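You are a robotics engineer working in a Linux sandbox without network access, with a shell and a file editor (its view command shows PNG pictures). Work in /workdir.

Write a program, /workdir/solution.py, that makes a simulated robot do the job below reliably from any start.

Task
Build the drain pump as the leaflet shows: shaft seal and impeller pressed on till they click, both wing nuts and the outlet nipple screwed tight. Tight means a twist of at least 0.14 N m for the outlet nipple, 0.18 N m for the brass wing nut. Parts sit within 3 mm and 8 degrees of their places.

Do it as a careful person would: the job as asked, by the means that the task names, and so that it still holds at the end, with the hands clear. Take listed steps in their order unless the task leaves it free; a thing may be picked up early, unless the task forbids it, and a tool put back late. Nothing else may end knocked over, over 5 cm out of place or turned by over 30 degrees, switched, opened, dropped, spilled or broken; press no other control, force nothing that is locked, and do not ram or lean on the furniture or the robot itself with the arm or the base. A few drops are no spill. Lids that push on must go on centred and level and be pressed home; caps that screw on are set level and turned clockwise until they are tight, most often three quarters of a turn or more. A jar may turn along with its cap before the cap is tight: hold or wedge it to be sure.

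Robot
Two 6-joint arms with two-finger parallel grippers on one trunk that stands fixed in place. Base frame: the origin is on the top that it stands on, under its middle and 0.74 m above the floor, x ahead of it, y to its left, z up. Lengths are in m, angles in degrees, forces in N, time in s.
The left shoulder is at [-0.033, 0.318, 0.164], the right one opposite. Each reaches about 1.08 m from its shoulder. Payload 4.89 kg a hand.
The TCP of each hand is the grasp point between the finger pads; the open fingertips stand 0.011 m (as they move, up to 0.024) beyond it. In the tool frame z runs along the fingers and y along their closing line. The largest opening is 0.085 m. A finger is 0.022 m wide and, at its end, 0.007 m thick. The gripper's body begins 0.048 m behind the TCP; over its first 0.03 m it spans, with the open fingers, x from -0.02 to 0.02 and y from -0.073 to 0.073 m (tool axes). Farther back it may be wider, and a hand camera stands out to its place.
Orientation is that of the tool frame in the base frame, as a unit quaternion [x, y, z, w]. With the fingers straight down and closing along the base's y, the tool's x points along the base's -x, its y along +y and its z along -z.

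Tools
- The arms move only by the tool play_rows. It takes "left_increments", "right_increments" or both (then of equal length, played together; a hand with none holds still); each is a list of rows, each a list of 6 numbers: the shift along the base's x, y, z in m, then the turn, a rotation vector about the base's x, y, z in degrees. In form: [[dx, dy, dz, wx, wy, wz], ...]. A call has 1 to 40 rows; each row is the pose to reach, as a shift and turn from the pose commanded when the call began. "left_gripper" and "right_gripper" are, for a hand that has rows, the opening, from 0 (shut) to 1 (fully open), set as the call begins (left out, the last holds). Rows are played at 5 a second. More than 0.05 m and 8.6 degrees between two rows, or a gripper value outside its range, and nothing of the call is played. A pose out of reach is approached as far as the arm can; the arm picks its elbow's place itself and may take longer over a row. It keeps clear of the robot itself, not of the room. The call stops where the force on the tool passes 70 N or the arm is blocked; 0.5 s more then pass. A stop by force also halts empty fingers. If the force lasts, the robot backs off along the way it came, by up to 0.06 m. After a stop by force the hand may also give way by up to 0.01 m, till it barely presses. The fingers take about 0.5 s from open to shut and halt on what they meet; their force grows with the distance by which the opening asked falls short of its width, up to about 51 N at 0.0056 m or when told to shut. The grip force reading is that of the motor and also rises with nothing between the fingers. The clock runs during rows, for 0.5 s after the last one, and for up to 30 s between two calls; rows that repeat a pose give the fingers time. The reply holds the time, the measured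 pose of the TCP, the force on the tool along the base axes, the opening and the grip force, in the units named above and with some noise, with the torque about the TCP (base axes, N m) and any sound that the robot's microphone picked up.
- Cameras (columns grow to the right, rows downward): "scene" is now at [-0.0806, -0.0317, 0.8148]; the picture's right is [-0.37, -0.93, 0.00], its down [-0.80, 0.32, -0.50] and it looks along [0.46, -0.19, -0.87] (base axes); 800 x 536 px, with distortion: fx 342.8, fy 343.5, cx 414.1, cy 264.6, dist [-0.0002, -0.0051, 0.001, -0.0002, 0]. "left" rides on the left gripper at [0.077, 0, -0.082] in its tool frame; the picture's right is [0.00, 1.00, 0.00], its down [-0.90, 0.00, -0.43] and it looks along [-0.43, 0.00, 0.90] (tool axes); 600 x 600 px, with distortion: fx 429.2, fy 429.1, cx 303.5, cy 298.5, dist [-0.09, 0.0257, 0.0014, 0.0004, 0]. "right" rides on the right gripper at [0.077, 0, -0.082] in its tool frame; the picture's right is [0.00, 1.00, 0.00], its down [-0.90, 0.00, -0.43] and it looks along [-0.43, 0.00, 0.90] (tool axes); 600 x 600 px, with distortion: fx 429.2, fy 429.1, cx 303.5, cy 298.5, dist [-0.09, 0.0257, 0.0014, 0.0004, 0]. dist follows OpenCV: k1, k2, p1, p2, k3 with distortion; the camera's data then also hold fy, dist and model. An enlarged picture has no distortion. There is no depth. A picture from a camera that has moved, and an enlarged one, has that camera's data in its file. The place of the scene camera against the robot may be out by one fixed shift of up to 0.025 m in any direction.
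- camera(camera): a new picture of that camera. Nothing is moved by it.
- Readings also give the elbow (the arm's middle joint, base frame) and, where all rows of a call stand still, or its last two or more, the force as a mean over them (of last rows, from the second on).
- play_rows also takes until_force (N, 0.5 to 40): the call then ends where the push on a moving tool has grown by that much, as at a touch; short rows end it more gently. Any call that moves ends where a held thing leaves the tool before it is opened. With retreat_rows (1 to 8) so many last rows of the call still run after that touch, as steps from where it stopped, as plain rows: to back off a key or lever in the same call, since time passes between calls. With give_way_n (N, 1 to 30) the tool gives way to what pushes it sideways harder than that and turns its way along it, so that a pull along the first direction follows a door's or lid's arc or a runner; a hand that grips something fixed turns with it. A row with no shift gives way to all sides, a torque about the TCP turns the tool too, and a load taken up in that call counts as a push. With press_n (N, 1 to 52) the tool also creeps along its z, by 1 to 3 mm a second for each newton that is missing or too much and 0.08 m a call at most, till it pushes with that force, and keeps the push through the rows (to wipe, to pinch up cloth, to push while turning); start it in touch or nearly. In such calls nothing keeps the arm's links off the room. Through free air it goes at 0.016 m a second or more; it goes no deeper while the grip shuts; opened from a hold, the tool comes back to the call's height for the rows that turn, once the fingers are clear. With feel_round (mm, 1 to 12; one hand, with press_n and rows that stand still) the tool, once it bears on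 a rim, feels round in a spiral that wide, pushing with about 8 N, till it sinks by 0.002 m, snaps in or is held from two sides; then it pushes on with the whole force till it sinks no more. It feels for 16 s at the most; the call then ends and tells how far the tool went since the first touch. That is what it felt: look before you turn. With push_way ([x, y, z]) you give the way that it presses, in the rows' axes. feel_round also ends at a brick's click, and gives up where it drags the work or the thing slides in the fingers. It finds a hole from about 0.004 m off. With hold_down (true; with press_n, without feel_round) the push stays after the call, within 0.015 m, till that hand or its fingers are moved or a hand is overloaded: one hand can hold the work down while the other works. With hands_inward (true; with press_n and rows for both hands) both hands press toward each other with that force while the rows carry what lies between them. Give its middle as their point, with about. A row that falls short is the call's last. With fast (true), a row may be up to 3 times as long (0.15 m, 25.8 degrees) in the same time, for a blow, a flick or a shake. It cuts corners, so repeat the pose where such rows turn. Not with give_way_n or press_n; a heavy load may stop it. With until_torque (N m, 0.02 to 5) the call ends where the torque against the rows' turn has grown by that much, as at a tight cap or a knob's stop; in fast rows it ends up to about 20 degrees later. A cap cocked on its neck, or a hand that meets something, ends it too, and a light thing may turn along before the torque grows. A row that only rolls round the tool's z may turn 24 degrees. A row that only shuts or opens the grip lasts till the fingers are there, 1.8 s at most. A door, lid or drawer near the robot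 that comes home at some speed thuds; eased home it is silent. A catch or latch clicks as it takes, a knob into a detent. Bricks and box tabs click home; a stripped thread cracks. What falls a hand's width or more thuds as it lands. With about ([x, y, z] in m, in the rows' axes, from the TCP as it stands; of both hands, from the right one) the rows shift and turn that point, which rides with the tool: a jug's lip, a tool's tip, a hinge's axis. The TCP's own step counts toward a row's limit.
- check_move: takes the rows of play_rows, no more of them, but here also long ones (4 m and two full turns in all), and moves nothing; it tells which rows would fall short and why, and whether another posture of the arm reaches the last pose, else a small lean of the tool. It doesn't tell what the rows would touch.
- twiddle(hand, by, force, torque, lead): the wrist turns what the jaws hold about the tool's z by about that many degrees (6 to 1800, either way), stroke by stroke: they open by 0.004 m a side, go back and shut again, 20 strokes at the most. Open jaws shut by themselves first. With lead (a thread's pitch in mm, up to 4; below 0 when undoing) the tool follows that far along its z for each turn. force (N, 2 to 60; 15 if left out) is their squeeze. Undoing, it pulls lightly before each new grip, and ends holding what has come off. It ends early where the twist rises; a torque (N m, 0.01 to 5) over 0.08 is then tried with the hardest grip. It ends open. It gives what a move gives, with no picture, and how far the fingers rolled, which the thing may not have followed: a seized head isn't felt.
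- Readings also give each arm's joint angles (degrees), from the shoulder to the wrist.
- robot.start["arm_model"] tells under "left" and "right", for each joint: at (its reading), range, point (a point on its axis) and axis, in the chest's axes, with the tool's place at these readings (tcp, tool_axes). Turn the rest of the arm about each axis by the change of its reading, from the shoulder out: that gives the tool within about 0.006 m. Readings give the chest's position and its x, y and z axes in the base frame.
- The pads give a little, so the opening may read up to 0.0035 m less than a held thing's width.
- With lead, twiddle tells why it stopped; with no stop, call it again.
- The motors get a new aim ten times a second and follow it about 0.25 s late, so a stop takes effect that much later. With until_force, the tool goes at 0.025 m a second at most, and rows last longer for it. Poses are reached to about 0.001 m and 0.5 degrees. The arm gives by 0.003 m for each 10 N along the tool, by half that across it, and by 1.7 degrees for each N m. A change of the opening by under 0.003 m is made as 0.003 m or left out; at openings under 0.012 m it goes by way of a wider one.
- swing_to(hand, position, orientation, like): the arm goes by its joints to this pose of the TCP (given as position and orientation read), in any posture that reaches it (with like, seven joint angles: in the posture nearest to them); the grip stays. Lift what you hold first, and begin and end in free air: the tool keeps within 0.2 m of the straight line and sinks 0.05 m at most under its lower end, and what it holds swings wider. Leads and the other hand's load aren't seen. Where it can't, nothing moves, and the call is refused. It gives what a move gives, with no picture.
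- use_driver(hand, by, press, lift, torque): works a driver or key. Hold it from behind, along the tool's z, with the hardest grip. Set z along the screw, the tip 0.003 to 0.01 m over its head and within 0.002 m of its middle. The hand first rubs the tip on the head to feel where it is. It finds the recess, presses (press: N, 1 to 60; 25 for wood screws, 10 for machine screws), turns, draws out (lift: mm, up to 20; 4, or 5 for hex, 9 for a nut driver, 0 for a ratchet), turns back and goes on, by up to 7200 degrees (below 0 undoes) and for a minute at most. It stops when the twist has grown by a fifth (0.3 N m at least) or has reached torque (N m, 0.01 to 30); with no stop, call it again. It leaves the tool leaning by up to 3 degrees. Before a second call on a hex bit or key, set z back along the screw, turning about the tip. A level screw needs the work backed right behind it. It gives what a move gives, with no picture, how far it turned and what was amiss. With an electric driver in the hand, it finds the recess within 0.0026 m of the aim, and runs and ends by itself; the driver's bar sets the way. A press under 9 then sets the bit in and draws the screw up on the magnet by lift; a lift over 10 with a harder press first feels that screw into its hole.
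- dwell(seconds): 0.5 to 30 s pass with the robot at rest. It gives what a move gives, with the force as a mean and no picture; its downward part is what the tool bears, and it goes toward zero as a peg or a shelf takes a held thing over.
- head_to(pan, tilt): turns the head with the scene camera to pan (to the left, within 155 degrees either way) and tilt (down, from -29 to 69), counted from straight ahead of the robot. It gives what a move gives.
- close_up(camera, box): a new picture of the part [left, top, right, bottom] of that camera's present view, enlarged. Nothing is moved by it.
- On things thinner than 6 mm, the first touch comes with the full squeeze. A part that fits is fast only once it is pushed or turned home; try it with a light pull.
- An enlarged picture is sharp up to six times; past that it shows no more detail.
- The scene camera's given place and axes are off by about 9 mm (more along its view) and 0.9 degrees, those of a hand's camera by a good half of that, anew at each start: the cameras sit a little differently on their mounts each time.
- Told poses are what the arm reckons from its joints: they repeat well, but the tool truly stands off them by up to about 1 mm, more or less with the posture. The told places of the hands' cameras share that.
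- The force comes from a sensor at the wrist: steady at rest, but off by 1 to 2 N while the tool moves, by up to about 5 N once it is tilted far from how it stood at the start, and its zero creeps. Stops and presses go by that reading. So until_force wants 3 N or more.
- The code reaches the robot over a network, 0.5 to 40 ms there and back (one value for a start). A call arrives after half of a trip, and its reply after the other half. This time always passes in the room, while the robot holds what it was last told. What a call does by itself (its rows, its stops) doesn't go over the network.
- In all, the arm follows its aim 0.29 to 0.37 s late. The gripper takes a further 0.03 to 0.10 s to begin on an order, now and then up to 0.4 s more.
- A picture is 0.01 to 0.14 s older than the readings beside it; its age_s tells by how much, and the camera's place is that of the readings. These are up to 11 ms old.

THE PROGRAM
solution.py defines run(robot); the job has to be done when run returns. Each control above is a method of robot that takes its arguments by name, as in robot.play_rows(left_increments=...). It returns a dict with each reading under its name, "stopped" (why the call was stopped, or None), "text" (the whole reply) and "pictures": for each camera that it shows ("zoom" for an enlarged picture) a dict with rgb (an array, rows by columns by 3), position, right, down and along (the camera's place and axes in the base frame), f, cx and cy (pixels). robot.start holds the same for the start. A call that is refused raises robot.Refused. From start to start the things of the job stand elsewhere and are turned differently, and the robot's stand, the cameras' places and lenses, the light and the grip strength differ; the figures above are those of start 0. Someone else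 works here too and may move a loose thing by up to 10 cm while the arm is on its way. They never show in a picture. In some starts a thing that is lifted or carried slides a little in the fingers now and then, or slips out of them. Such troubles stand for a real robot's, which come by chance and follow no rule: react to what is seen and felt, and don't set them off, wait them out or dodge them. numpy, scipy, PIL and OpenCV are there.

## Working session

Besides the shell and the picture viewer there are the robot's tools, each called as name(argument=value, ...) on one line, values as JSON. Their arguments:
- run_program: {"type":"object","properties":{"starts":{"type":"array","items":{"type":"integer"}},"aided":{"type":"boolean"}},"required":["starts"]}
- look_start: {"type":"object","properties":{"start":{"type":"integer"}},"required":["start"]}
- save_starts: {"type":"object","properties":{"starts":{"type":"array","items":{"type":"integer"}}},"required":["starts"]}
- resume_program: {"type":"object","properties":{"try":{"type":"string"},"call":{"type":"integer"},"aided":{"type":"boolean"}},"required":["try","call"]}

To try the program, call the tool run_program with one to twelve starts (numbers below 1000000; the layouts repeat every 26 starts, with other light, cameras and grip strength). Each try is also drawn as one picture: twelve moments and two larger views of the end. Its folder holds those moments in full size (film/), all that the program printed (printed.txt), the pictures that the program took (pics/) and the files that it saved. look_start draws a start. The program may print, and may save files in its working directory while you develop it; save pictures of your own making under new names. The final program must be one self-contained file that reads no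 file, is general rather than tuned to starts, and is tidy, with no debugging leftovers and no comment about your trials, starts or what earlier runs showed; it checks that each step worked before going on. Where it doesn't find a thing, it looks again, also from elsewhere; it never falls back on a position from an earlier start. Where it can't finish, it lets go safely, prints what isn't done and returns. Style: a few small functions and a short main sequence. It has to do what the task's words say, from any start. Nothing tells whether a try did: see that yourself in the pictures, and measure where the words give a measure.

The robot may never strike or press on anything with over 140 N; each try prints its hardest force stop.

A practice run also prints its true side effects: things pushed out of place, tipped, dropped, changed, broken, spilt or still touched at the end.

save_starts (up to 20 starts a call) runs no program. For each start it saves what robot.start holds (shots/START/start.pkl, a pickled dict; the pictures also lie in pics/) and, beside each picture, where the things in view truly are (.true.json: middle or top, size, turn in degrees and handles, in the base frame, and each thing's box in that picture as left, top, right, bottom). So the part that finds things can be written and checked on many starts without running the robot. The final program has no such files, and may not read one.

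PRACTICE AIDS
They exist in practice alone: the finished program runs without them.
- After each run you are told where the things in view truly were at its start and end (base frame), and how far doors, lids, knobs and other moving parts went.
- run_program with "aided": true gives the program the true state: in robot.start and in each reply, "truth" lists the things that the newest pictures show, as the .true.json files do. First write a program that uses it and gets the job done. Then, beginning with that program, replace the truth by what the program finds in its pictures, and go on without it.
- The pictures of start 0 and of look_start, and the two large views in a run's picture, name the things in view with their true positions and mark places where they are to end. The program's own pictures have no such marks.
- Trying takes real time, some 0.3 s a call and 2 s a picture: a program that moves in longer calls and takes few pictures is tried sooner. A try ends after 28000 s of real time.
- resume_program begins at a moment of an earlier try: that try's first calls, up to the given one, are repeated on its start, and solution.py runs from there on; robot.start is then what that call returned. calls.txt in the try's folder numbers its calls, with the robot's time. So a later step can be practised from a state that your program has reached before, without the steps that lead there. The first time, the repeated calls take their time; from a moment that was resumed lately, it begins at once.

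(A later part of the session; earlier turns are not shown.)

View /workdir/v/a.png

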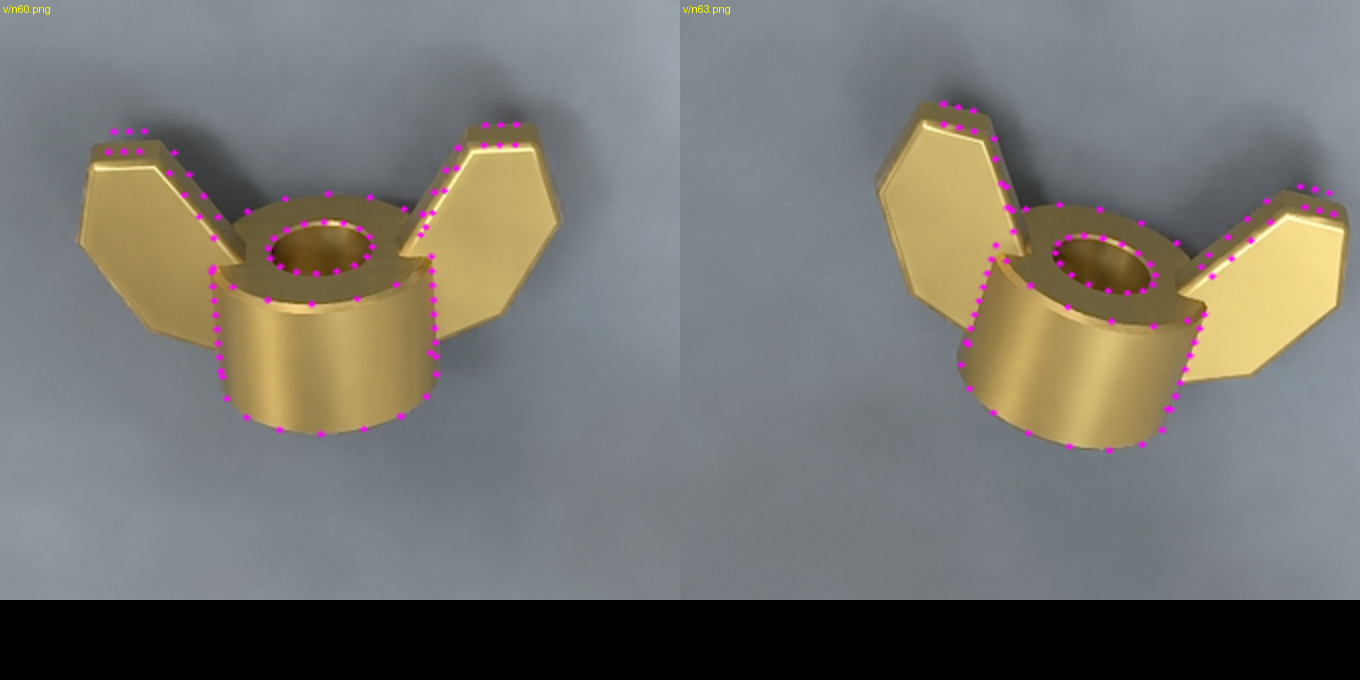

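```bash
cd /workdir; wc -l src/*.py; cat src/mk.sh; cat src/a_geo.py src/b_shapes.py
```

```text
   93 src/a_geo.py
  207 src/b_shapes.py
  221 src/c_see.py
   78 src/d_kin.py
   96 src/e_arm.py
  227 src/f_plan.py
  126 src/g_find.py
  339 src/h_hand.py
  389 src/i_build.py
   22 src/x_dbg.py
   79 src/x_exp.py
   97 src/y.py
   13 src/z.py
 1987 total
cd /workdir/src; cat a_geo.py b_shapes.py c_see.py d_kin.py e_arm.py f_plan.py g_find.py h_hand.py i_build.py "$@" > ../solution.py
"""Builds the drain pump from its leaflet: seal, impeller, ring, housing, wing nuts, ball, nipple."""
import contextlib
import copy
import itertools
import re
from typing import NamedTuple

import cv2
import numpy as np
from scipy.linalg import block_diag
from scipy.ndimage import gaussian_filter1d
from scipy.optimize import least_squares
from scipy.sparse.csgraph import dijkstra
from scipy.spatial import ConvexHull
from scipy.spatial.distance import cdist
from scipy.spatial.transform import Rotation

MM = 0.001
UP = np.array([0.0, 0.0, 1.0])
inv = np.linalg.inv
norm = np.linalg.norm


class Trouble(Exception):
    """A step did not go as it should."""


# ---------------------------------------------------------------- poses (4 x 4 matrices)

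def frame(shift=(0, 0, 0), turn=(0, 0, 0)):
    """The pose with this shift (m) and this rotation vector (degrees)."""
    pose = np.eye(4)
    pose[:3, :3] = Rotation.from_rotvec(turn, degrees=True).as_matrix()
    pose[:3, 3] = shift
    return pose


def rise(height):
    return frame((0, 0, height))


def spin(degrees):
    return frame(turn=(0, 0, degrees))


def carry(pose, points):
    return points @ pose[:3, :3].T + pose[:3, 3]


def heading(pose):
    return np.degrees(np.arctan2(pose[1, 0], pose[0, 0]))


def lean(pose):
    return np.degrees(np.arccos(np.clip(pose[2, 2], -1, 1)))


def upright(pose):
    return frame(pose[:3, 3], (0, 0, heading(pose)))


def on_table(pose):
    return frame(pose[:3, 3] * (1, 1, 0), (0, 0, heading(pose)))


def apart(a, b):
    """The distance between two poses, seen from above."""
    return norm(a[:2, 3] - b[:2, 3])


def difference(start, goal):
    """The row (shift and rotation vector in base axes) that leads from one pose to others."""
    turn = Rotation.from_matrix(goal[..., :3, :3] @ start[:3, :3].T).as_rotvec(degrees=True)
    return np.concatenate([goal[..., :3, 3] - start[:3, 3], turn], -1)


def alike(pose, others, distance, degrees):
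    step = difference(pose, others)
    return (norm(step[..., :3], axis=-1) < distance) & (norm(step[..., 3:], axis=-1) < degrees)


def displaced(pose, row):
    moved = frame(turn=row[3:]) @ pose
    moved[:3, 3] = pose[:3, 3] + row[:3]
    return moved


def dot(a, b):
    return (a * b).sum(-1)


DOWN = frame(turn=(180, 0, 0))

# ---------------------------------------------------------------- shapes of the things

def post(r, z0, z1, x=0, y=0):
    return x, y, 0, 0, r, z0, z1


def block(x0, x1, y0, y1, z0, z1):
    return (x0 + x1) / 2, (y0 + y1) / 2, (x1 - x0) / 2, (y1 - y0) / 2, 0, z0, z1


def rim(r, z, x=0, y=0, arc=(0, 360)):
    """Points on a level circle, each with its tangent."""
    count = int(np.clip(2 * r, 16, 48) * (arc[1] - arc[0]) / 360)
    a = np.radians(np.linspace(*arc, count, endpoint=False))
    return np.c_[x + r * np.cos(a), y + r * np.sin(a), z + 0 * a, -np.sin(a), np.cos(a), 0 * a]


def line(*corners):
    """Points on a chain of straight edges, each with its tangent."""
    parts = []
    for a, b in zip(np.array(corners[:-1], float), np.array(corners[1:], float)):
        points = np.linspace(a, b, int(np.clip(norm(b - a) / 2, 3, 14)) + 2)[1:-1]
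        parts.append(np.c_[points, 0 * points + (b - a) / norm(b - a)])
    return np.vstack(parts)


def rectangle(x0, x1, y0, y1, z):
    return line((x0, y0, z), (x1, y0, z), (x1, y1, z), (x0, y1, z), (x0, y0, z))


def on_panel(x, up):
    """A point of the leaflet's slanted sheet."""
    return x, 0.47 * up - 95, 0.89 * up


def hidden(solids, points, eye):
    """Which points have one of the upright solids between them and the eye."""
    x, y, half_x, half_y, r, z0, z1 = solids.T
    way, skin = ((eye - points) / norm(eye - points, axis=1, keepdims=True) + 1e-9)[:, None], 0.4 * MM
    offset = points[:, None] - np.c_[x, y, (z0 + z1) / 2]
    half = np.c_[half_x + r, half_y + r, (z1 - z0) / 2] - skin
    ends = np.stack([(-half - offset) / way, (half - offset) / way])
    near, far = np.maximum(ends.min(0).max(2), 0), ends.max(0).min(2)
    way, offset = way[..., :2], offset[..., :2]
    middle = -dot(offset, way) / dot(way, way)
    chord = np.sqrt(np.maximum(middle ** 2 - (dot(offset, offset) - (r - skin) ** 2) / dot(way, way), 0))
    chord[:, r == 0] = np.inf
    return (np.minimum(far, middle + chord) > np.maximum(near, middle - chord)).any(1)


class Shape:
    """Edges, round walls and solids of a thing, or its radius as a ball, in mm from the middle of its foot."""

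    def __init__(self, edges=(), walls=(), solids=(), ball=0):
        self.ball = ball * MM
        self.edges = np.vstack([np.zeros((0, 6)), *edges]) * [MM, MM, MM, 1, 1, 1]
        self.walls = np.reshape(walls, (-1, 7)) * MM
        self.solids = np.reshape(solids, (-1, 7)) * MM

    @property
    def radius(self):
        return norm(self.edges[:, :2], axis=1).max()

    def plus(self, other, place):
        """This shape with another one that stands on it, unturned, at a place."""
        x, y, z = place
        both = Shape()
        both.edges = np.vstack([self.edges, other.edges + (x, y, z, 0, 0, 0)])
        both.walls = np.vstack([self.walls, other.walls + (x, y, 0, 0, 0, z, z)])
        both.solids = np.vstack([self.solids, other.solids + (x, y, 0, 0, 0, z, z)])
        return both

    def outline(self, eye):
        """The edge points and tangents that an eye at this place of the shape's frame sees."""
        if self.ball:
            axes = np.linalg.svd([eye - self.ball * UP])[2][[1, 2, 0]]
            return (self.edges[:, :3] - self.ball * UP) @ axes + self.ball * UP, self.edges[:, 3:] @ axes
        edges = [self.edges]
        for x, y, _, _, r, z0, z1 in self.walls:
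            bearing = np.arctan2(eye[1] - y, eye[0] - x)
            spread = np.arccos(min(r / np.hypot(eye[0] - x, eye[1] - y), 1))
            for a in (bearing - spread, bearing + spread):
                edges.append([(x + r * np.cos(a), y + r * np.sin(a), z, 0, 0, 1) for z in np.linspace(z0, z1, 10)[1:-1]])
        edges = np.vstack(edges)
        edges = edges[~hidden(self.solids, edges[:, :3], eye)]
        return edges[:, :3], edges[:, 3:]


SIDES = (-1, 1)
STUD, OUTLET = 52.4, -56.5
MOTOR = Shape(
    [rim(2.1, 93.7), rim(23.7, 74.2), rim(11.4, 74.2), rim(23.7, 65.4), rectangle(-70, 70, -55, 55, 6),
     line((32, -22, 49.4), (32, 45, 49.4), (-32, 45, 49.4), (-32, -22, 49.4))]
    + [rim(33.2, z, arc=arc) for z in (59.6, 65.4) for arc in ((20, 160), (200, 340))]
    + [rim(2, 111, s * STUD) for s in SIDES]
    + [rim(11, 65.4, s * STUD, arc=(90 - 90 * s - 90, 90 - 90 * s + 90)) for s in SIDES]
    + [line((s * 32, t * 11, 65.4), (s * STUD, t * 11, 65.4)) for s in SIDES for t in SIDES]
    + [line((s * 21.1, -24, 55.5), (s * 21.1, -52.4, 55.5), (s * 24.2, -52.4, 55.5), (s * 24.2, -24, 55.5))
       for s in SIDES],
    [post(2.95, 75, 93), post(2.9, 66, 99, -STUD), post(2.9, 66, 99, STUD)],
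    [block(-70, 70, -55, 55, 0, 6), block(-32, 32, -22, 45, 6, 49.4), block(-24.2, 24.2, -52.4, -22, 6, 55.5),
     post(25, 49, 60), post(33.2, 59.6, 65.4), block(-62, 62, -11, 11, 59.6, 65.4), post(23.7, 65.4, 74.2),
     post(2.9, 74, 93.7), post(2.9, 65, 111, -STUD), post(2.9, 65, 111, STUD)])
SEAL = Shape([rim(10, 0)] + [rim(r, 12) for r in (10, 7.58, 4.97, 3.46)], [post(10, 0, 12)], [post(10, 0, 12)])
IMPELLER = Shape(
    [rim(21.2, 0), rim(21.2, 2.7), rim(6.55, 13.15)]
    + [line(*carry(spin(a), np.array([(7, s * 1.2, 12.9), (20.9, s * 1.2, 12.9)])))
       for a in range(0, 360, 60) for s in SIDES],
    [], [post(21.2, 0, 2.7), post(6.55, 0, 13.15)])
RING = Shape([rim(r, z)[::2] for r in (24.2, 29.15) for z in (0.8, 4.4)], [],
             [post(2.5, 0, 4.4, x, y) for x, y in rim(26.7, 0)[::2, :2]])
HOUSING = Shape(
    [rim(29.4, 0), rim(29.4, 31.2), rim(15.1, 57.5), rim(10.85, 57.5),
     rim(12.5, 42, y=OUTLET), rim(9.05, 42, y=OUTLET), rim(16.2, 31.2, y=OUTLET)]
    + [rim(r, z, s * STUD) for r, z in ((8.15, 0), (8.15, 31.2), (3.3, 31.2)) for s in SIDES],
    [post(29.4, 2, 31), post(14.5, 32, 50), post(12.5, 4, 28, y=OUTLET)] + [post(8.15, 2, 31, s * STUD) for s in SIDES],
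    [post(29.4, 0, 31.2), post(14.5, 31, 57.5), post(12.5, 0, 42, y=OUTLET), post(16.2, 29, 31.2, y=OUTLET),
     block(-46, 46, -1, 1, 0, 27.6), block(-10, 10, -47, -23, 2, 22)] + [post(8.15, 0, 31.2, s * STUD) for s in SIDES])
NUT = Shape(
    [rim(7.35, 0), rim(3.47, 10), rim(7.35, 10, arc=(20, 160)), rim(7.35, 10, arc=(200, 340))]
    + [line((s * 6, t * 1.4, 10), (s * 10.2, t * 1.4, 18.1), (s * 14.2, t * 1.4, 18.1)) for s in SIDES for t in SIDES],
    [post(7.35, 0, 10)], [post(7.35, 0, 10), block(-15.5, -8.5, -1.4, 1.4, 6, 17), block(8.5, 15.5, -1.4, 1.4, 6, 17)])
BALL = Shape([rim(8, 8)], [], [post(8, 0, 16)], ball=8)
NIPPLE = Shape([rim(16.9, 0), rim(16.8, 13.8), rim(8.19, 39.9), rim(5.94, 39.9)],
               [post(17, 0, 13.8), post(9.3, 17, 35)], [post(16.8, 0, 13.8), post(8.5, 13, 39.5)])
FINISHED = Shape(solids=[post(15.1, 0, 129), post(9.3, 0, 143, y=OUTLET)]
                 + [post(15.5, 0, 121, s * STUD) for s in SIDES]).plus(MOTOR, (0, 0, 0))
BOARD = Shape([rectangle(-110, 30, -40, 40, 9), rim(7.5, 17), rim(4, 17)], [],
              [block(-110, 30, -40, 40, 0, 9), block(-86, -54, -34, 34, 9, 19), post(7.5, 9, 17)])
LEAFLET = Shape(
    [line(on_panel(-x, b), on_panel(x, b)) for x, b in ((210, 0), (203, 94), (203, 182), (203, 268), (210, 297))]
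    + [line(on_panel(x, a), on_panel(x, b))
       for x, a, b in ((-210, 0, 297), (-101, 94, 268), (0, 7, 268), (101, 94, 268), (210, 0, 297))],
    [], [block(-210, 210, on_panel(0, b + 33)[1] - 1, 47 if b else 97, 0.89 * b, 0.89 * (b + 33)) for b in range(0, 297, 33)])
PRINT = np.array([[mark == '.' for mark in row] for row in reversed("""
............................
###########.................
............#......#........
......#.....##.....#........
.......................#....
..###....##.....##.....##...
.####..####...........###...
..###...#####.####..........
........#####...#..#........
.....##............##.....#.
..##............#......#....
..##.....##.....##.....##...
..###....##.....##.....##...
..###....##......###...##...
.................###........
.....##...........#####.....
.....####.........#####.....
.....####.........#####.....
....#####.........#####.....
....######........#####.....""".split())], np.float32)


class Kind(NamedTuple):
    """period: the turn that leaves it as it was (0: round). circles: radius and height (mm) of edges round its axis.
    skin: such a circle on it, where the logarithms of red over green and green over blue lie within tint.
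    grain: the pixel (mm) of the search for it. needs: the least score of a match. floor: its usual height."""
    name: str
    shape: Shape
    period: int
    circles: tuple
    skin: tuple
    tint: tuple
    grain: float
    needs: float
    floor: float = 0.0
    count: int = 1


GREY = (-0.25, 0.25, -0.25, 0.25)
KINDS = {kind.name: kind for kind in (
    Kind('leaflet', LEAFLET, 360, (), (), GREY, 6, 0),
    Kind('board', BOARD, 360, ((7.5, 17), (4, 17)), (20, 9), (0.05, 0.5, 0.1, 0.8), 1.5, 0.52),
    Kind('motor', MOTOR, 360, ((11.4, 74), (23.7, 74), (33.2, 63)), (18, 74), GREY, 2, 0.44),
    Kind('housing', HOUSING, 360, ((10.9, 57), (15.1, 57), (29.4, 31)), (24, 31), GREY, 2, 0.5),
    Kind('impeller', IMPELLER, 60, ((21.2, 2),), (14, 5), (-1.5, -0.15, -1.5, -0.15), 2, 0.45),
    Kind('ring', RING, 0, ((24.3, 2.5), (29.3, 2.5)), (26.8, 4), (0.4, 2, -0.3, 0.5), 2, 0.45, floor=0.019),
    Kind('nipple', NIPPLE, 0, ((5.9, 40), (16.8, 10)), (13, 14), GREY, 1.5, 0.5),
    Kind('ball', BALL, 0, ((8, 8),), (3, 8), (0.3, 1.5, 0.4, 2.5), 2, 0.62),
    Kind('nut', NUT, 180, ((3.5, 10), (7.5, 8)), (7, 8), (-0.05, 0.45, 0.2, 1.8), 1.5, 0.45, count=2),
    Kind('seal', SEAL, 0, ((4.5, 12), (7.6, 12), (10.3, 9)), (7, 12), GREY, 1.2, 0.52))}


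class Thing:
    """A thing at a pose that may be off by doubt (m); score tells how well it matched a picture."""

    def __init__(self, kind, pose, doubt=0.0, score=0.0):
        self.kind, self.name, self.shape = kind, kind.name, kind.shape
        self.pose, self.doubt, self.score = pose, doubt, score

    @property
    def middle(self):
        return carry(self.pose, UP * self.shape.edges[:, 2].mean())

    @property
    def balls(self):
        """Points on its edges, as balls without size."""
        return np.pad(carry(self.pose, self.shape.edges[::4, :3]), ((0, 0), (0, 1)))

    def at(self, pose):
        twin = copy.copy(self)
        twin.pose = pose
        return twin
```

```bash
cd /workdir; cat src/c_see.py src/d_kin.py
```

```text
# ---------------------------------------------------------------- measuring in pictures

def fingertips(width):
    """How far the fingertips stand beyond the TCP at this opening."""
    return min(np.sqrt(0.0571 ** 2 - (width / 2 - 0.005) ** 2) - 0.032, 0.024)


def shaded(balls, points, eye):
    """Which points have one of the balls between them and the eye."""
    rays, centres = points - eye, balls[:, :3] - eye
    lengths, onto = dot(rays, rays)[:, None], rays @ centres.T
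    part = np.clip(onto / lengths, 0.1, 1)
    return (dot(centres, centres) - 2 * part * onto + part ** 2 * lengths < balls[:, 3] ** 2).any(1)


class View:
    """An undistorted picture; mount is the small error of its camera's told place (a row)."""

    def __init__(self, picture, mount, balls=np.zeros((0, 4)), tool=None, width=0.0):
        self.rgb, self.f = picture['rgb'], picture['f']
        self.centre = np.array([picture['cx'], picture['cy']])
        axes = np.transpose([picture['right'], picture['down'], picture['along']])
        self.told = frame(picture['position'], Rotation.from_matrix(axes).as_rotvec(degrees=True))
        self.mount, self.balls, self.tool, self.width, self.screens = mount, balls, tool, width, []
        self.fields = {}
        self.tones = np.sqrt(cv2.GaussianBlur(self.rgb.astype(np.float32), (0, 0), 1.0) + 4)

    @property
    def camera(self):
        return self.told @ frame(self.mount[:3], self.mount[3:])

    def project(self, points):
        local = carry(inv(self.camera), points)
        return self.f * local[..., :2] / np.maximum(local[..., 2:], MM) + self.centre

    def shows(self, points):
        """Which points lie in the picture and not behind the robot or one of the screening things."""
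        pixels, eye = self.project(points), self.camera[:3, 3]
        inside = ((pixels > 4) & (pixels < np.array(self.rgb.shape[1::-1]) - 5)).all(1)
        inside &= ~shaded(self.balls, points, eye)
        for thing in self.screens:
            inside &= ~hidden(thing.shape.solids, carry(inv(thing.pose), points), carry(inv(thing.pose), eye))
        if self.tool is None:
            return inside
        gap, tip = self.width / 2 / MM - 1, fingertips(self.width) / MM + 2
        fingers = [block(-x, x, *sorted((s * gap, s * (gap + thick))), -80, tip - back)
                   for x, thick, back in ((13, 11, 0), (15, 22, 22), (21, 45, 40)) for s in SIDES]
        to_tool = inv(self.tool)
        return inside & ~hidden(np.array(fingers) * MM, carry(to_tool, points), (to_tool @ self.camera)[:3, 3])

    def colours(self, points):
        return cv2.remap(self.tones, self.project(points).astype(np.float32), None, cv2.INTER_LINEAR,
                         borderMode=cv2.BORDER_REPLICATE)

    def directions(self, blur):
        if blur not in self.fields:
            self.fields[blur] = directions(self.tones, blur)
        return self.fields[blur]

    def outline(self, thing):
        """A thing's visible edge points: in its own frame, as pixels, and their normals in the picture."""
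        points, tangents = thing.shape.outline((inv(thing.pose) @ self.camera)[:3, 3])
        shown = self.shows(carry(thing.pose, points))
        points, tangents = points[shown], tangents[shown]
        pixels = self.project(carry(thing.pose, points))
        along = self.project(carry(thing.pose, points + 0.1 * MM * tangents)) - pixels
        return points, pixels, along[:, ::-1] * (1, -1) / (norm(along, axis=1, keepdims=True) + 1e-9)

    def edges_near(self, pixels, normals, reach):
        """For each pixel, how far along its normal the likeliest edge lies, and how strong that is."""
        steps = np.linspace(-reach, reach, 41)
        step, profile = steps[1] - steps[0], 0
        for aside in (-2, 0, 2):
            at = (pixels + aside * normals[:, ::-1] * (1, -1))[:, None] + steps[:, None] * normals[:, None]
            profile += cv2.remap(self.tones, at.astype(np.float32), None, cv2.INTER_CUBIC,
                                 borderMode=cv2.BORDER_REPLICATE) / 3
        slope = norm(gaussian_filter1d(profile, max(0.7, 0.7 / step), axis=1, order=1, mode='nearest'), axis=2) / step
        peaks = (slope[:, 1:-1] >= slope[:, :-2]) & (slope[:, 1:-1] > slope[:, 2:])
        best = (peaks * np.sqrt(slope[:, 1:-1]) * np.exp(-(steps[1:-1] / reach) ** 2)).argmax(1)
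        rows = np.arange(len(best))
        a, b, c = (slope[rows, best + k] for k in range(3))
        between = np.clip(0.5 * (a - c) / np.minimum(a - 2 * b + c, -1e-9), -1, 1)
        return steps[best + 1] + step * between, b * peaks[rows, best]


def edge_equations(view, thing, reach):
    """How far (m) the picture's edges lie from the model's, and how that changes with its pose and the mount."""
    points, pixels, normals = view.outline(thing)
    if len(points) < 8:
        return np.zeros(0), np.zeros((0, 12)), np.zeros(0), 1.0
    camera, world = view.camera, carry(thing.pose, points)
    local = carry(inv(camera), world)
    pixel = local[:, 2].mean() / view.f
    offsets, strength = view.edges_near(pixels, normals, max(reach / pixel, 2.5))
    across = np.c_[normals, -dot(normals, local[:, :2]) / local[:, 2]] * (local[:, 2].mean() / local[:, 2:])
    in_base = across @ camera[:3, :3].T
    slopes = np.c_[in_base, np.radians(np.cross(world - thing.pose[:3, 3], in_base)),
                   -across, -np.radians(np.cross(local, across))]
    return offsets * pixel, slopes, np.clip(strength / 0.4, 0, 1) * (strength > 0.08), pixel


STANDING = (0.02, 0.02, 0, 0, 0, 20)
FIXED = (0,) * 6


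def fit(views, thing, reaches, freedom=STANDING, mount_freedom=FIXED, axes=np.eye(3)):
    """Moves a thing (and the views' mount) till its edges match the pictures; gives the share that do.

    freedom is how far it is likely to be off, in shifts and turns along the axes."""
    spread = block_diag(axes * freedom[:3], axes * freedom[3:], np.diag(mount_freedom))
    moved, share = np.zeros(12), 0.0
    for reach in np.array(reaches) * MM:
        equations = [edge_equations(view, thing, reach) for view in views]
        gaps, slopes, weights = (np.concatenate(part) for part in list(zip(*equations))[:3])
        if len(gaps) == 0:
            return 0.0
        scale = max(reach / 3, 0.8 * max(e[3] for e in equations))
        slopes, step = slopes @ spread, np.zeros(12)
        for _ in range(10):
            trust = (weights / (1 + ((gaps - slopes @ step) / scale) ** 2)) ** 2 / (3 * scale) ** 2
            step = np.linalg.solve(slopes.T * trust @ slopes + np.eye(12), slopes.T * trust @ gaps - moved)
        moved += step
        thing.pose = displaced(thing.pose, (spread @ step)[:6])
        views[0].mount += (spread @ step)[6:]
        share = np.mean(weights * (abs(gaps - slopes @ step) < 1.5 * scale))
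    return share


def directions(tones, blur):
    """The edge direction at each pixel as a doubled angle, of length up to 1."""
    tones = cv2.GaussianBlur(tones, (0, 0), blur)
    slope = cv2.Sobel(tones, cv2.CV_32F, 1, 0) + 1j * cv2.Sobel(tones, cv2.CV_32F, 0, 1)
    return (slope ** 2).sum(2) / ((abs(slope) ** 2).sum(2) + 4 / blur ** 2)


def slide(view, thing, reach, turns=(0,), blur=2.0):
    """Shifts a thing over the table, by up to reach, and turns it to where its outline fits the picture best."""
    field, start, best = view.directions(blur), thing.pose, 0.0
    step = 1.25 * blur * norm(thing.middle - view.camera[:3, 3]) / view.f
    grid = np.arange(-int(reach / step), int(reach / step) + 1) * step
    shifts = np.array(list(itertools.product(grid, grid, [0])))
    moves = view.project(thing.middle + shifts) - view.project(thing.middle)
    for turn in turns:
        trial = thing.at(start @ spin(turn))
        _, pixels, normals = view.outline(trial)
        if len(pixels) < 12:
            continue
        at = np.clip(pixels[::2] + moves[:, None] + 0.5, 0, np.array(field.shape[::-1]) - 1).astype(int)
        scores = (field[at[..., 1], at[..., 0]] @ (normals[::2] @ (1, -1j)) ** 2).real / at.shape[1]
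        if scores.max() > best:
            best, thing.pose = scores.max(), frame(shifts[scores.argmax()]) @ trial.pose
    return best


def circle_map(view, kind, ground):
    """How well the circles round a kind's axis match the picture, for each place on a grid of the table."""
    score = 0
    for radius, height in kind.circles:
        field = directions(view.colours(ground + UP * (height * MM + kind.floor)), 0.9)
        span = np.arange(-int(radius / kind.grain) - 1, int(radius / kind.grain) + 2)
        offset = span + 1j * span[:, None]
        weight = np.maximum(1 - abs(abs(offset) - radius / kind.grain), 0)
        kernel = weight / weight.sum() * np.exp(2j * np.angle(offset))
        score += cv2.filter2D(field.real, -1, kernel.real) + cv2.filter2D(field.imag, -1, kernel.imag)
    return score / len(kind.circles)


def print_map(view, light, pose, ground):
    """How well the leaflet's print matches the picture, for each place on a grid in the axes of a pose."""
    match = power = 0
    for row, pattern in enumerate(PRINT - PRINT.mean()):
        pixels = view.project(carry(pose, ground + np.array(on_panel(7, 15 * row + 7)) * MM))
        seen = cv2.remap(light, pixels.astype(np.float32), None, cv2.INTER_LINEAR)
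        match += cv2.filter2D(seen, -1, pattern[None])
        power += cv2.filter2D(seen ** 2, -1, 1 + 0 * pattern[None])
    return match / np.sqrt(PRINT.size * PRINT.var() * (power + 0.3 * PRINT.size))


def leaflet_in(view, guess=None):
    """The leaflet where its print matches a picture best, anywhere or near a guess; None if it doesn't."""
    start, reach, turns = (guess.pose, 6, range(-8, 9, 2)) if guess else (frame(), 45, range(0, 360, 5))
    grain = 0.015 * view.f / norm(start[:3, 3] + 0.13 * UP - view.camera[:3, 3])
    light = view.tones.min(2)
    light = np.clip(cv2.GaussianBlur(light, (0, 0), 0.3 * grain) - cv2.GaussianBlur(light, (0, 0), 2 * grain), -2, 2)
    ground = np.dstack(np.meshgrid(np.arange(-reach - 14, reach + 15), np.arange(-reach, reach + 1), [0])) * 0.015
    scores = np.array([print_map(view, light, start @ spin(turn), ground)[:, 14:-14] for turn in turns])
    turn, *place = np.unravel_index(scores.argmax(), scores.shape)
    leaflet = Thing(KINDS['leaflet'], start @ spin(turns[turn]) @ frame(ground[:, 14:][tuple(place)]), score=scores.max())
    return leaflet if leaflet.score > 0.22 and fit([view], leaflet, (10, 8, 6, 4, 4), (0.02, 0.02, 0, 0, 0, 5)) > 0.3 else None


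def tinted(view, thing):
    """Whether the picture has the thing's colour at its place."""
    radius, height = thing.kind.skin
    spots = np.array([rim(8, 0)[:, :3] * part * radius / 8 + height * UP for part in (0.8, 1, 1.2)]) * MM
    tints = -2 * np.diff(np.log(view.colours(carry(thing.pose, spots))))
    low, high = np.reshape(thing.kind.tint, (2, 2)).T
    return ((low < tints) & (tints < high)).all(2).mean() > (0.7 if thing.kind.tint is GREY else 0.25)


def matches(view, thing, reach, turns=None):
    """Fits a thing that lies within reach, at any turn if none are given; tells whether it is there."""
    kind, pixel = thing.kind, norm(thing.middle - view.camera[:3, 3]) / view.f
    if turns is None:
        turns = np.arange(0, kind.period or 1, min(np.degrees(4 * kind.grain * MM / thing.shape.radius), 10))
    slide(view, thing, reach, turns, blur=max(round(kind.grain * MM / pixel), 1.5))
    share = fit([view], thing, np.array([2, 1.4, 1, 1]) * kind.grain)
    shown = view.shows(carry(thing.pose, thing.shape.edges[:, :3])).mean()
    thing.score = np.sqrt(share * slide(view, thing, 0, blur=1.5) * min(shown / 0.8, 1))
    return thing.score > kind.needs and tinted(view, thing)


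def sightings(view, kind, area):
    """The things of a kind that a picture shows within an area of the table (two corners)."""
    ground = np.dstack(np.meshgrid(*(np.arange(low, high, kind.grain * MM) for low, high in np.transpose(area)), [0]))
    scores = circle_map(view, kind, ground)
    peaks = (scores == cv2.dilate(scores, np.ones((9, 9)))) & (scores > 0.3)
    things = [Thing(kind, frame(place + UP * kind.floor)) for place in ground[peaks][np.argsort(-scores[peaks])[:150]]]
    things = itertools.compress(things, view.shows(np.reshape([thing.middle for thing in things], (-1, 3))))
    things = itertools.islice((thing for thing in things if tinted(view, thing)), 2 + 2 * kind.count)
    return sorted((thing for thing in things if matches(view, thing, 2 * kind.grain * MM)), key=lambda thing: -thing.score)
# ---------------------------------------------------------------- the arms' geometry

UPPER, FORE, OFFSET, WRIST, FLANGE = 0.425, 0.392, 0.134, 0.1, 0.242
LIMITS = np.array([[-168, 168], [-92, 109], [12, 162], [-63, 270], [-167, 167], [-173, 173]])
HANDED = {'left': -1.0, 'right': 1.0}
SHOULDER = {'left': np.array([0.06, 0.42, 0.164]), 'right': np.array([0.06, -0.42, 0.164])}
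FEET = np.array([(0, 0), SHOULDER['left'][:2], SHOULDER['right'][:2]])
CAMERA = np.array([0.077, 0, -0.082])
SIGHT = np.array([-0.43, 0, 0.903])
OPEN = 0.085
NOTHING = np.zeros((0, 4))
MAST = np.vstack([np.linspace((0, 0, 0.1, 0.02), (-0.17, 0, 0.78, 0.02), 30),
                  np.linspace((-0.095, 0, 0.11, 0.022), (0.045, 0, 0.11, 0.022), 8),
                  np.linspace((0, 0, 0, 0.052), (0, 0, 0.08, 0.04), 4)])
FIRST_SHOULDER, FIRST_UPPER, FIRST_ELBOW, FIRST_WRIST, FIRST_CAMERA, FIRST_PAD, FIRST_LOAD = 6, 10, 22, 38, 52, 58, 64


def links(hand, joints):
    """For rows of joint angles: the directions and joints of the arm, and the tool's pose."""
    q, s = np.radians(np.atleast_2d(joints)).T[:, :, None], HANDED[hand]
    out = np.c_[np.cos(q[0]), s * np.sin(q[0]), 0 * q[0]]
    side, pitch = s * np.cross(UP, out), q[1] + q[2] - q[3]
    upper, fore, link, ahead = (np.sin(a) * out + np.cos(a) * UP
                                for a in (q[1], q[1] + q[2], pitch + np.pi / 2, pitch + np.pi))
    z = np.cos(q[4]) * side + np.sin(q[4]) * ahead
    x = np.cos(q[5]) * link + s * np.sin(q[5]) * np.cross(z, link)
    elbow = SHOULDER[hand] + UPPER * upper
    wrist = elbow + FORE * fore
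    tool = np.tile(np.eye(4), (len(z), 1, 1))
    tool[:, :3] = np.stack([-x, -np.cross(z, x), z, wrist + OFFSET * side + WRIST * link + FLANGE * z], 2)
    return side, upper, link, elbow, wrist, tool


def joints_for(hand, tools):
    """The joint angles, elbow up and ahead, for tool poses; NaN where there are none."""
    tools, s = np.reshape(tools, (-1, 4, 4)), HANDED[hand]
    x, z = tools[:, :3, 0], tools[:, :3, 2]
    centre = tools[:, :3, 3] - FLANGE * z - SHOULDER[hand]
    with np.errstate(invalid='ignore'):
        turn = np.arctan2(centre[:, 1], centre[:, 0]) - s * np.arcsin(OFFSET / norm(centre[:, :2], axis=1))
        out = np.c_[np.cos(turn), np.sin(turn), 0 * turn]
        bend = np.arccos(dot(z, s * np.cross(UP, out)))
        pitch = np.arctan2(-dot(z, out), -z[:, 2])
        link = np.cos(pitch)[:, None] * out - np.sin(pitch)[:, None] * UP
        ahead, above = dot(centre - WRIST * link, out), (centre - WRIST * link)[:, 2]
        elbow = np.arccos((ahead ** 2 + above ** 2 - UPPER ** 2 - FORE ** 2) / (2 * UPPER * FORE))
    shoulder = np.arctan2(ahead, above) - np.arctan2(FORE * np.sin(elbow), UPPER + FORE * np.cos(elbow))
    roll = np.arctan2(-s * dot(x, np.cross(z, link)), -dot(x, link))
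    joints = np.degrees(np.c_[s * turn, shoulder, elbow, shoulder + elbow - pitch, bend, roll])
    joints[:, 0] = (joints[:, 0] + 180) % 360 - 180
    joints[~((joints > LIMITS[:, 0]) & (joints < LIMITS[:, 1])).all(1) | (dot(centre, out) < 0.12)] = np.nan
    return joints


def posture(turn, roll, radius, height):
    """Joint angles that hold the fingers straight down at this distance from the arm's foot."""
    joints = joints_for('right', frame((SHOULDER['right'][0] + radius, SHOULDER['right'][1], height)) @ DOWN)[0]
    return np.r_[turn, joints[1:5], roll]


def body(hand, joints, width=OPEN, load=NOTHING):
    """The arm as a chain of balls (x, y, z, radius) for rows of joint angles, and its load (balls in tool axes)."""
    side, _, link, elbow, wrist, tool = links(hand, joints)
    base, flange = SHOULDER[hand] + 0 * side, wrist + OFFSET * side + WRIST * link
    limbs = ((base - 0.155 * UP, base - 0.155 * UP, 0.064, 1), (base - 0.1 * UP, base + 0.02 * UP, 0.06, 5),
             (base + 0.068 * side, base + 0.158 * side, 0.06, 4), (base + 0.138 * side, elbow + 0.138 * side, 0.05, 12),
             (elbow + 0.03 * side, elbow + 0.15 * side, 0.06, 4), (elbow, wrist, 0.04, 12),
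             (wrist - 0.013 * side, wrist + 0.127 * side, 0.056, 4), (flange - 0.14 * link, flange, 0.04, 5),
             (flange, flange + 0.14 * tool[:, :3, 2], 0.044, 5))
    half, tip = width / 2, fingertips(width)
    finger = ((0, 0.044 + 0.22 * width, -0.058, 0.018), (0, half + 0.014, -0.035, 0.018), (0, half + 0.004, tip - 0.024, 0.013),
              (-0.006, half + 0.003, tip - 0.006, 0.006), (0.006, half + 0.003, tip - 0.006, 0.006))
    gripper = np.vstack([(0.055, 0, -0.11, 0.022), (0.082, 0, -0.097, 0.02),
                         *((x, s * y, z, r) for x, y, z, r in finger for s in SIDES), load])
    centres = [np.linspace(a, b, count, axis=1) for a, b, _, count in limbs]
    centres = np.hstack(centres + [gripper[:, :3] @ tool[:, :3, :3].transpose(0, 2, 1) + tool[:, None, :3, 3]])
    radii = np.concatenate([[r] * count for _, _, r, count in limbs] + [gripper[:, 3]])
    return np.dstack([centres, radii + 0 * centres[..., 0]])
```

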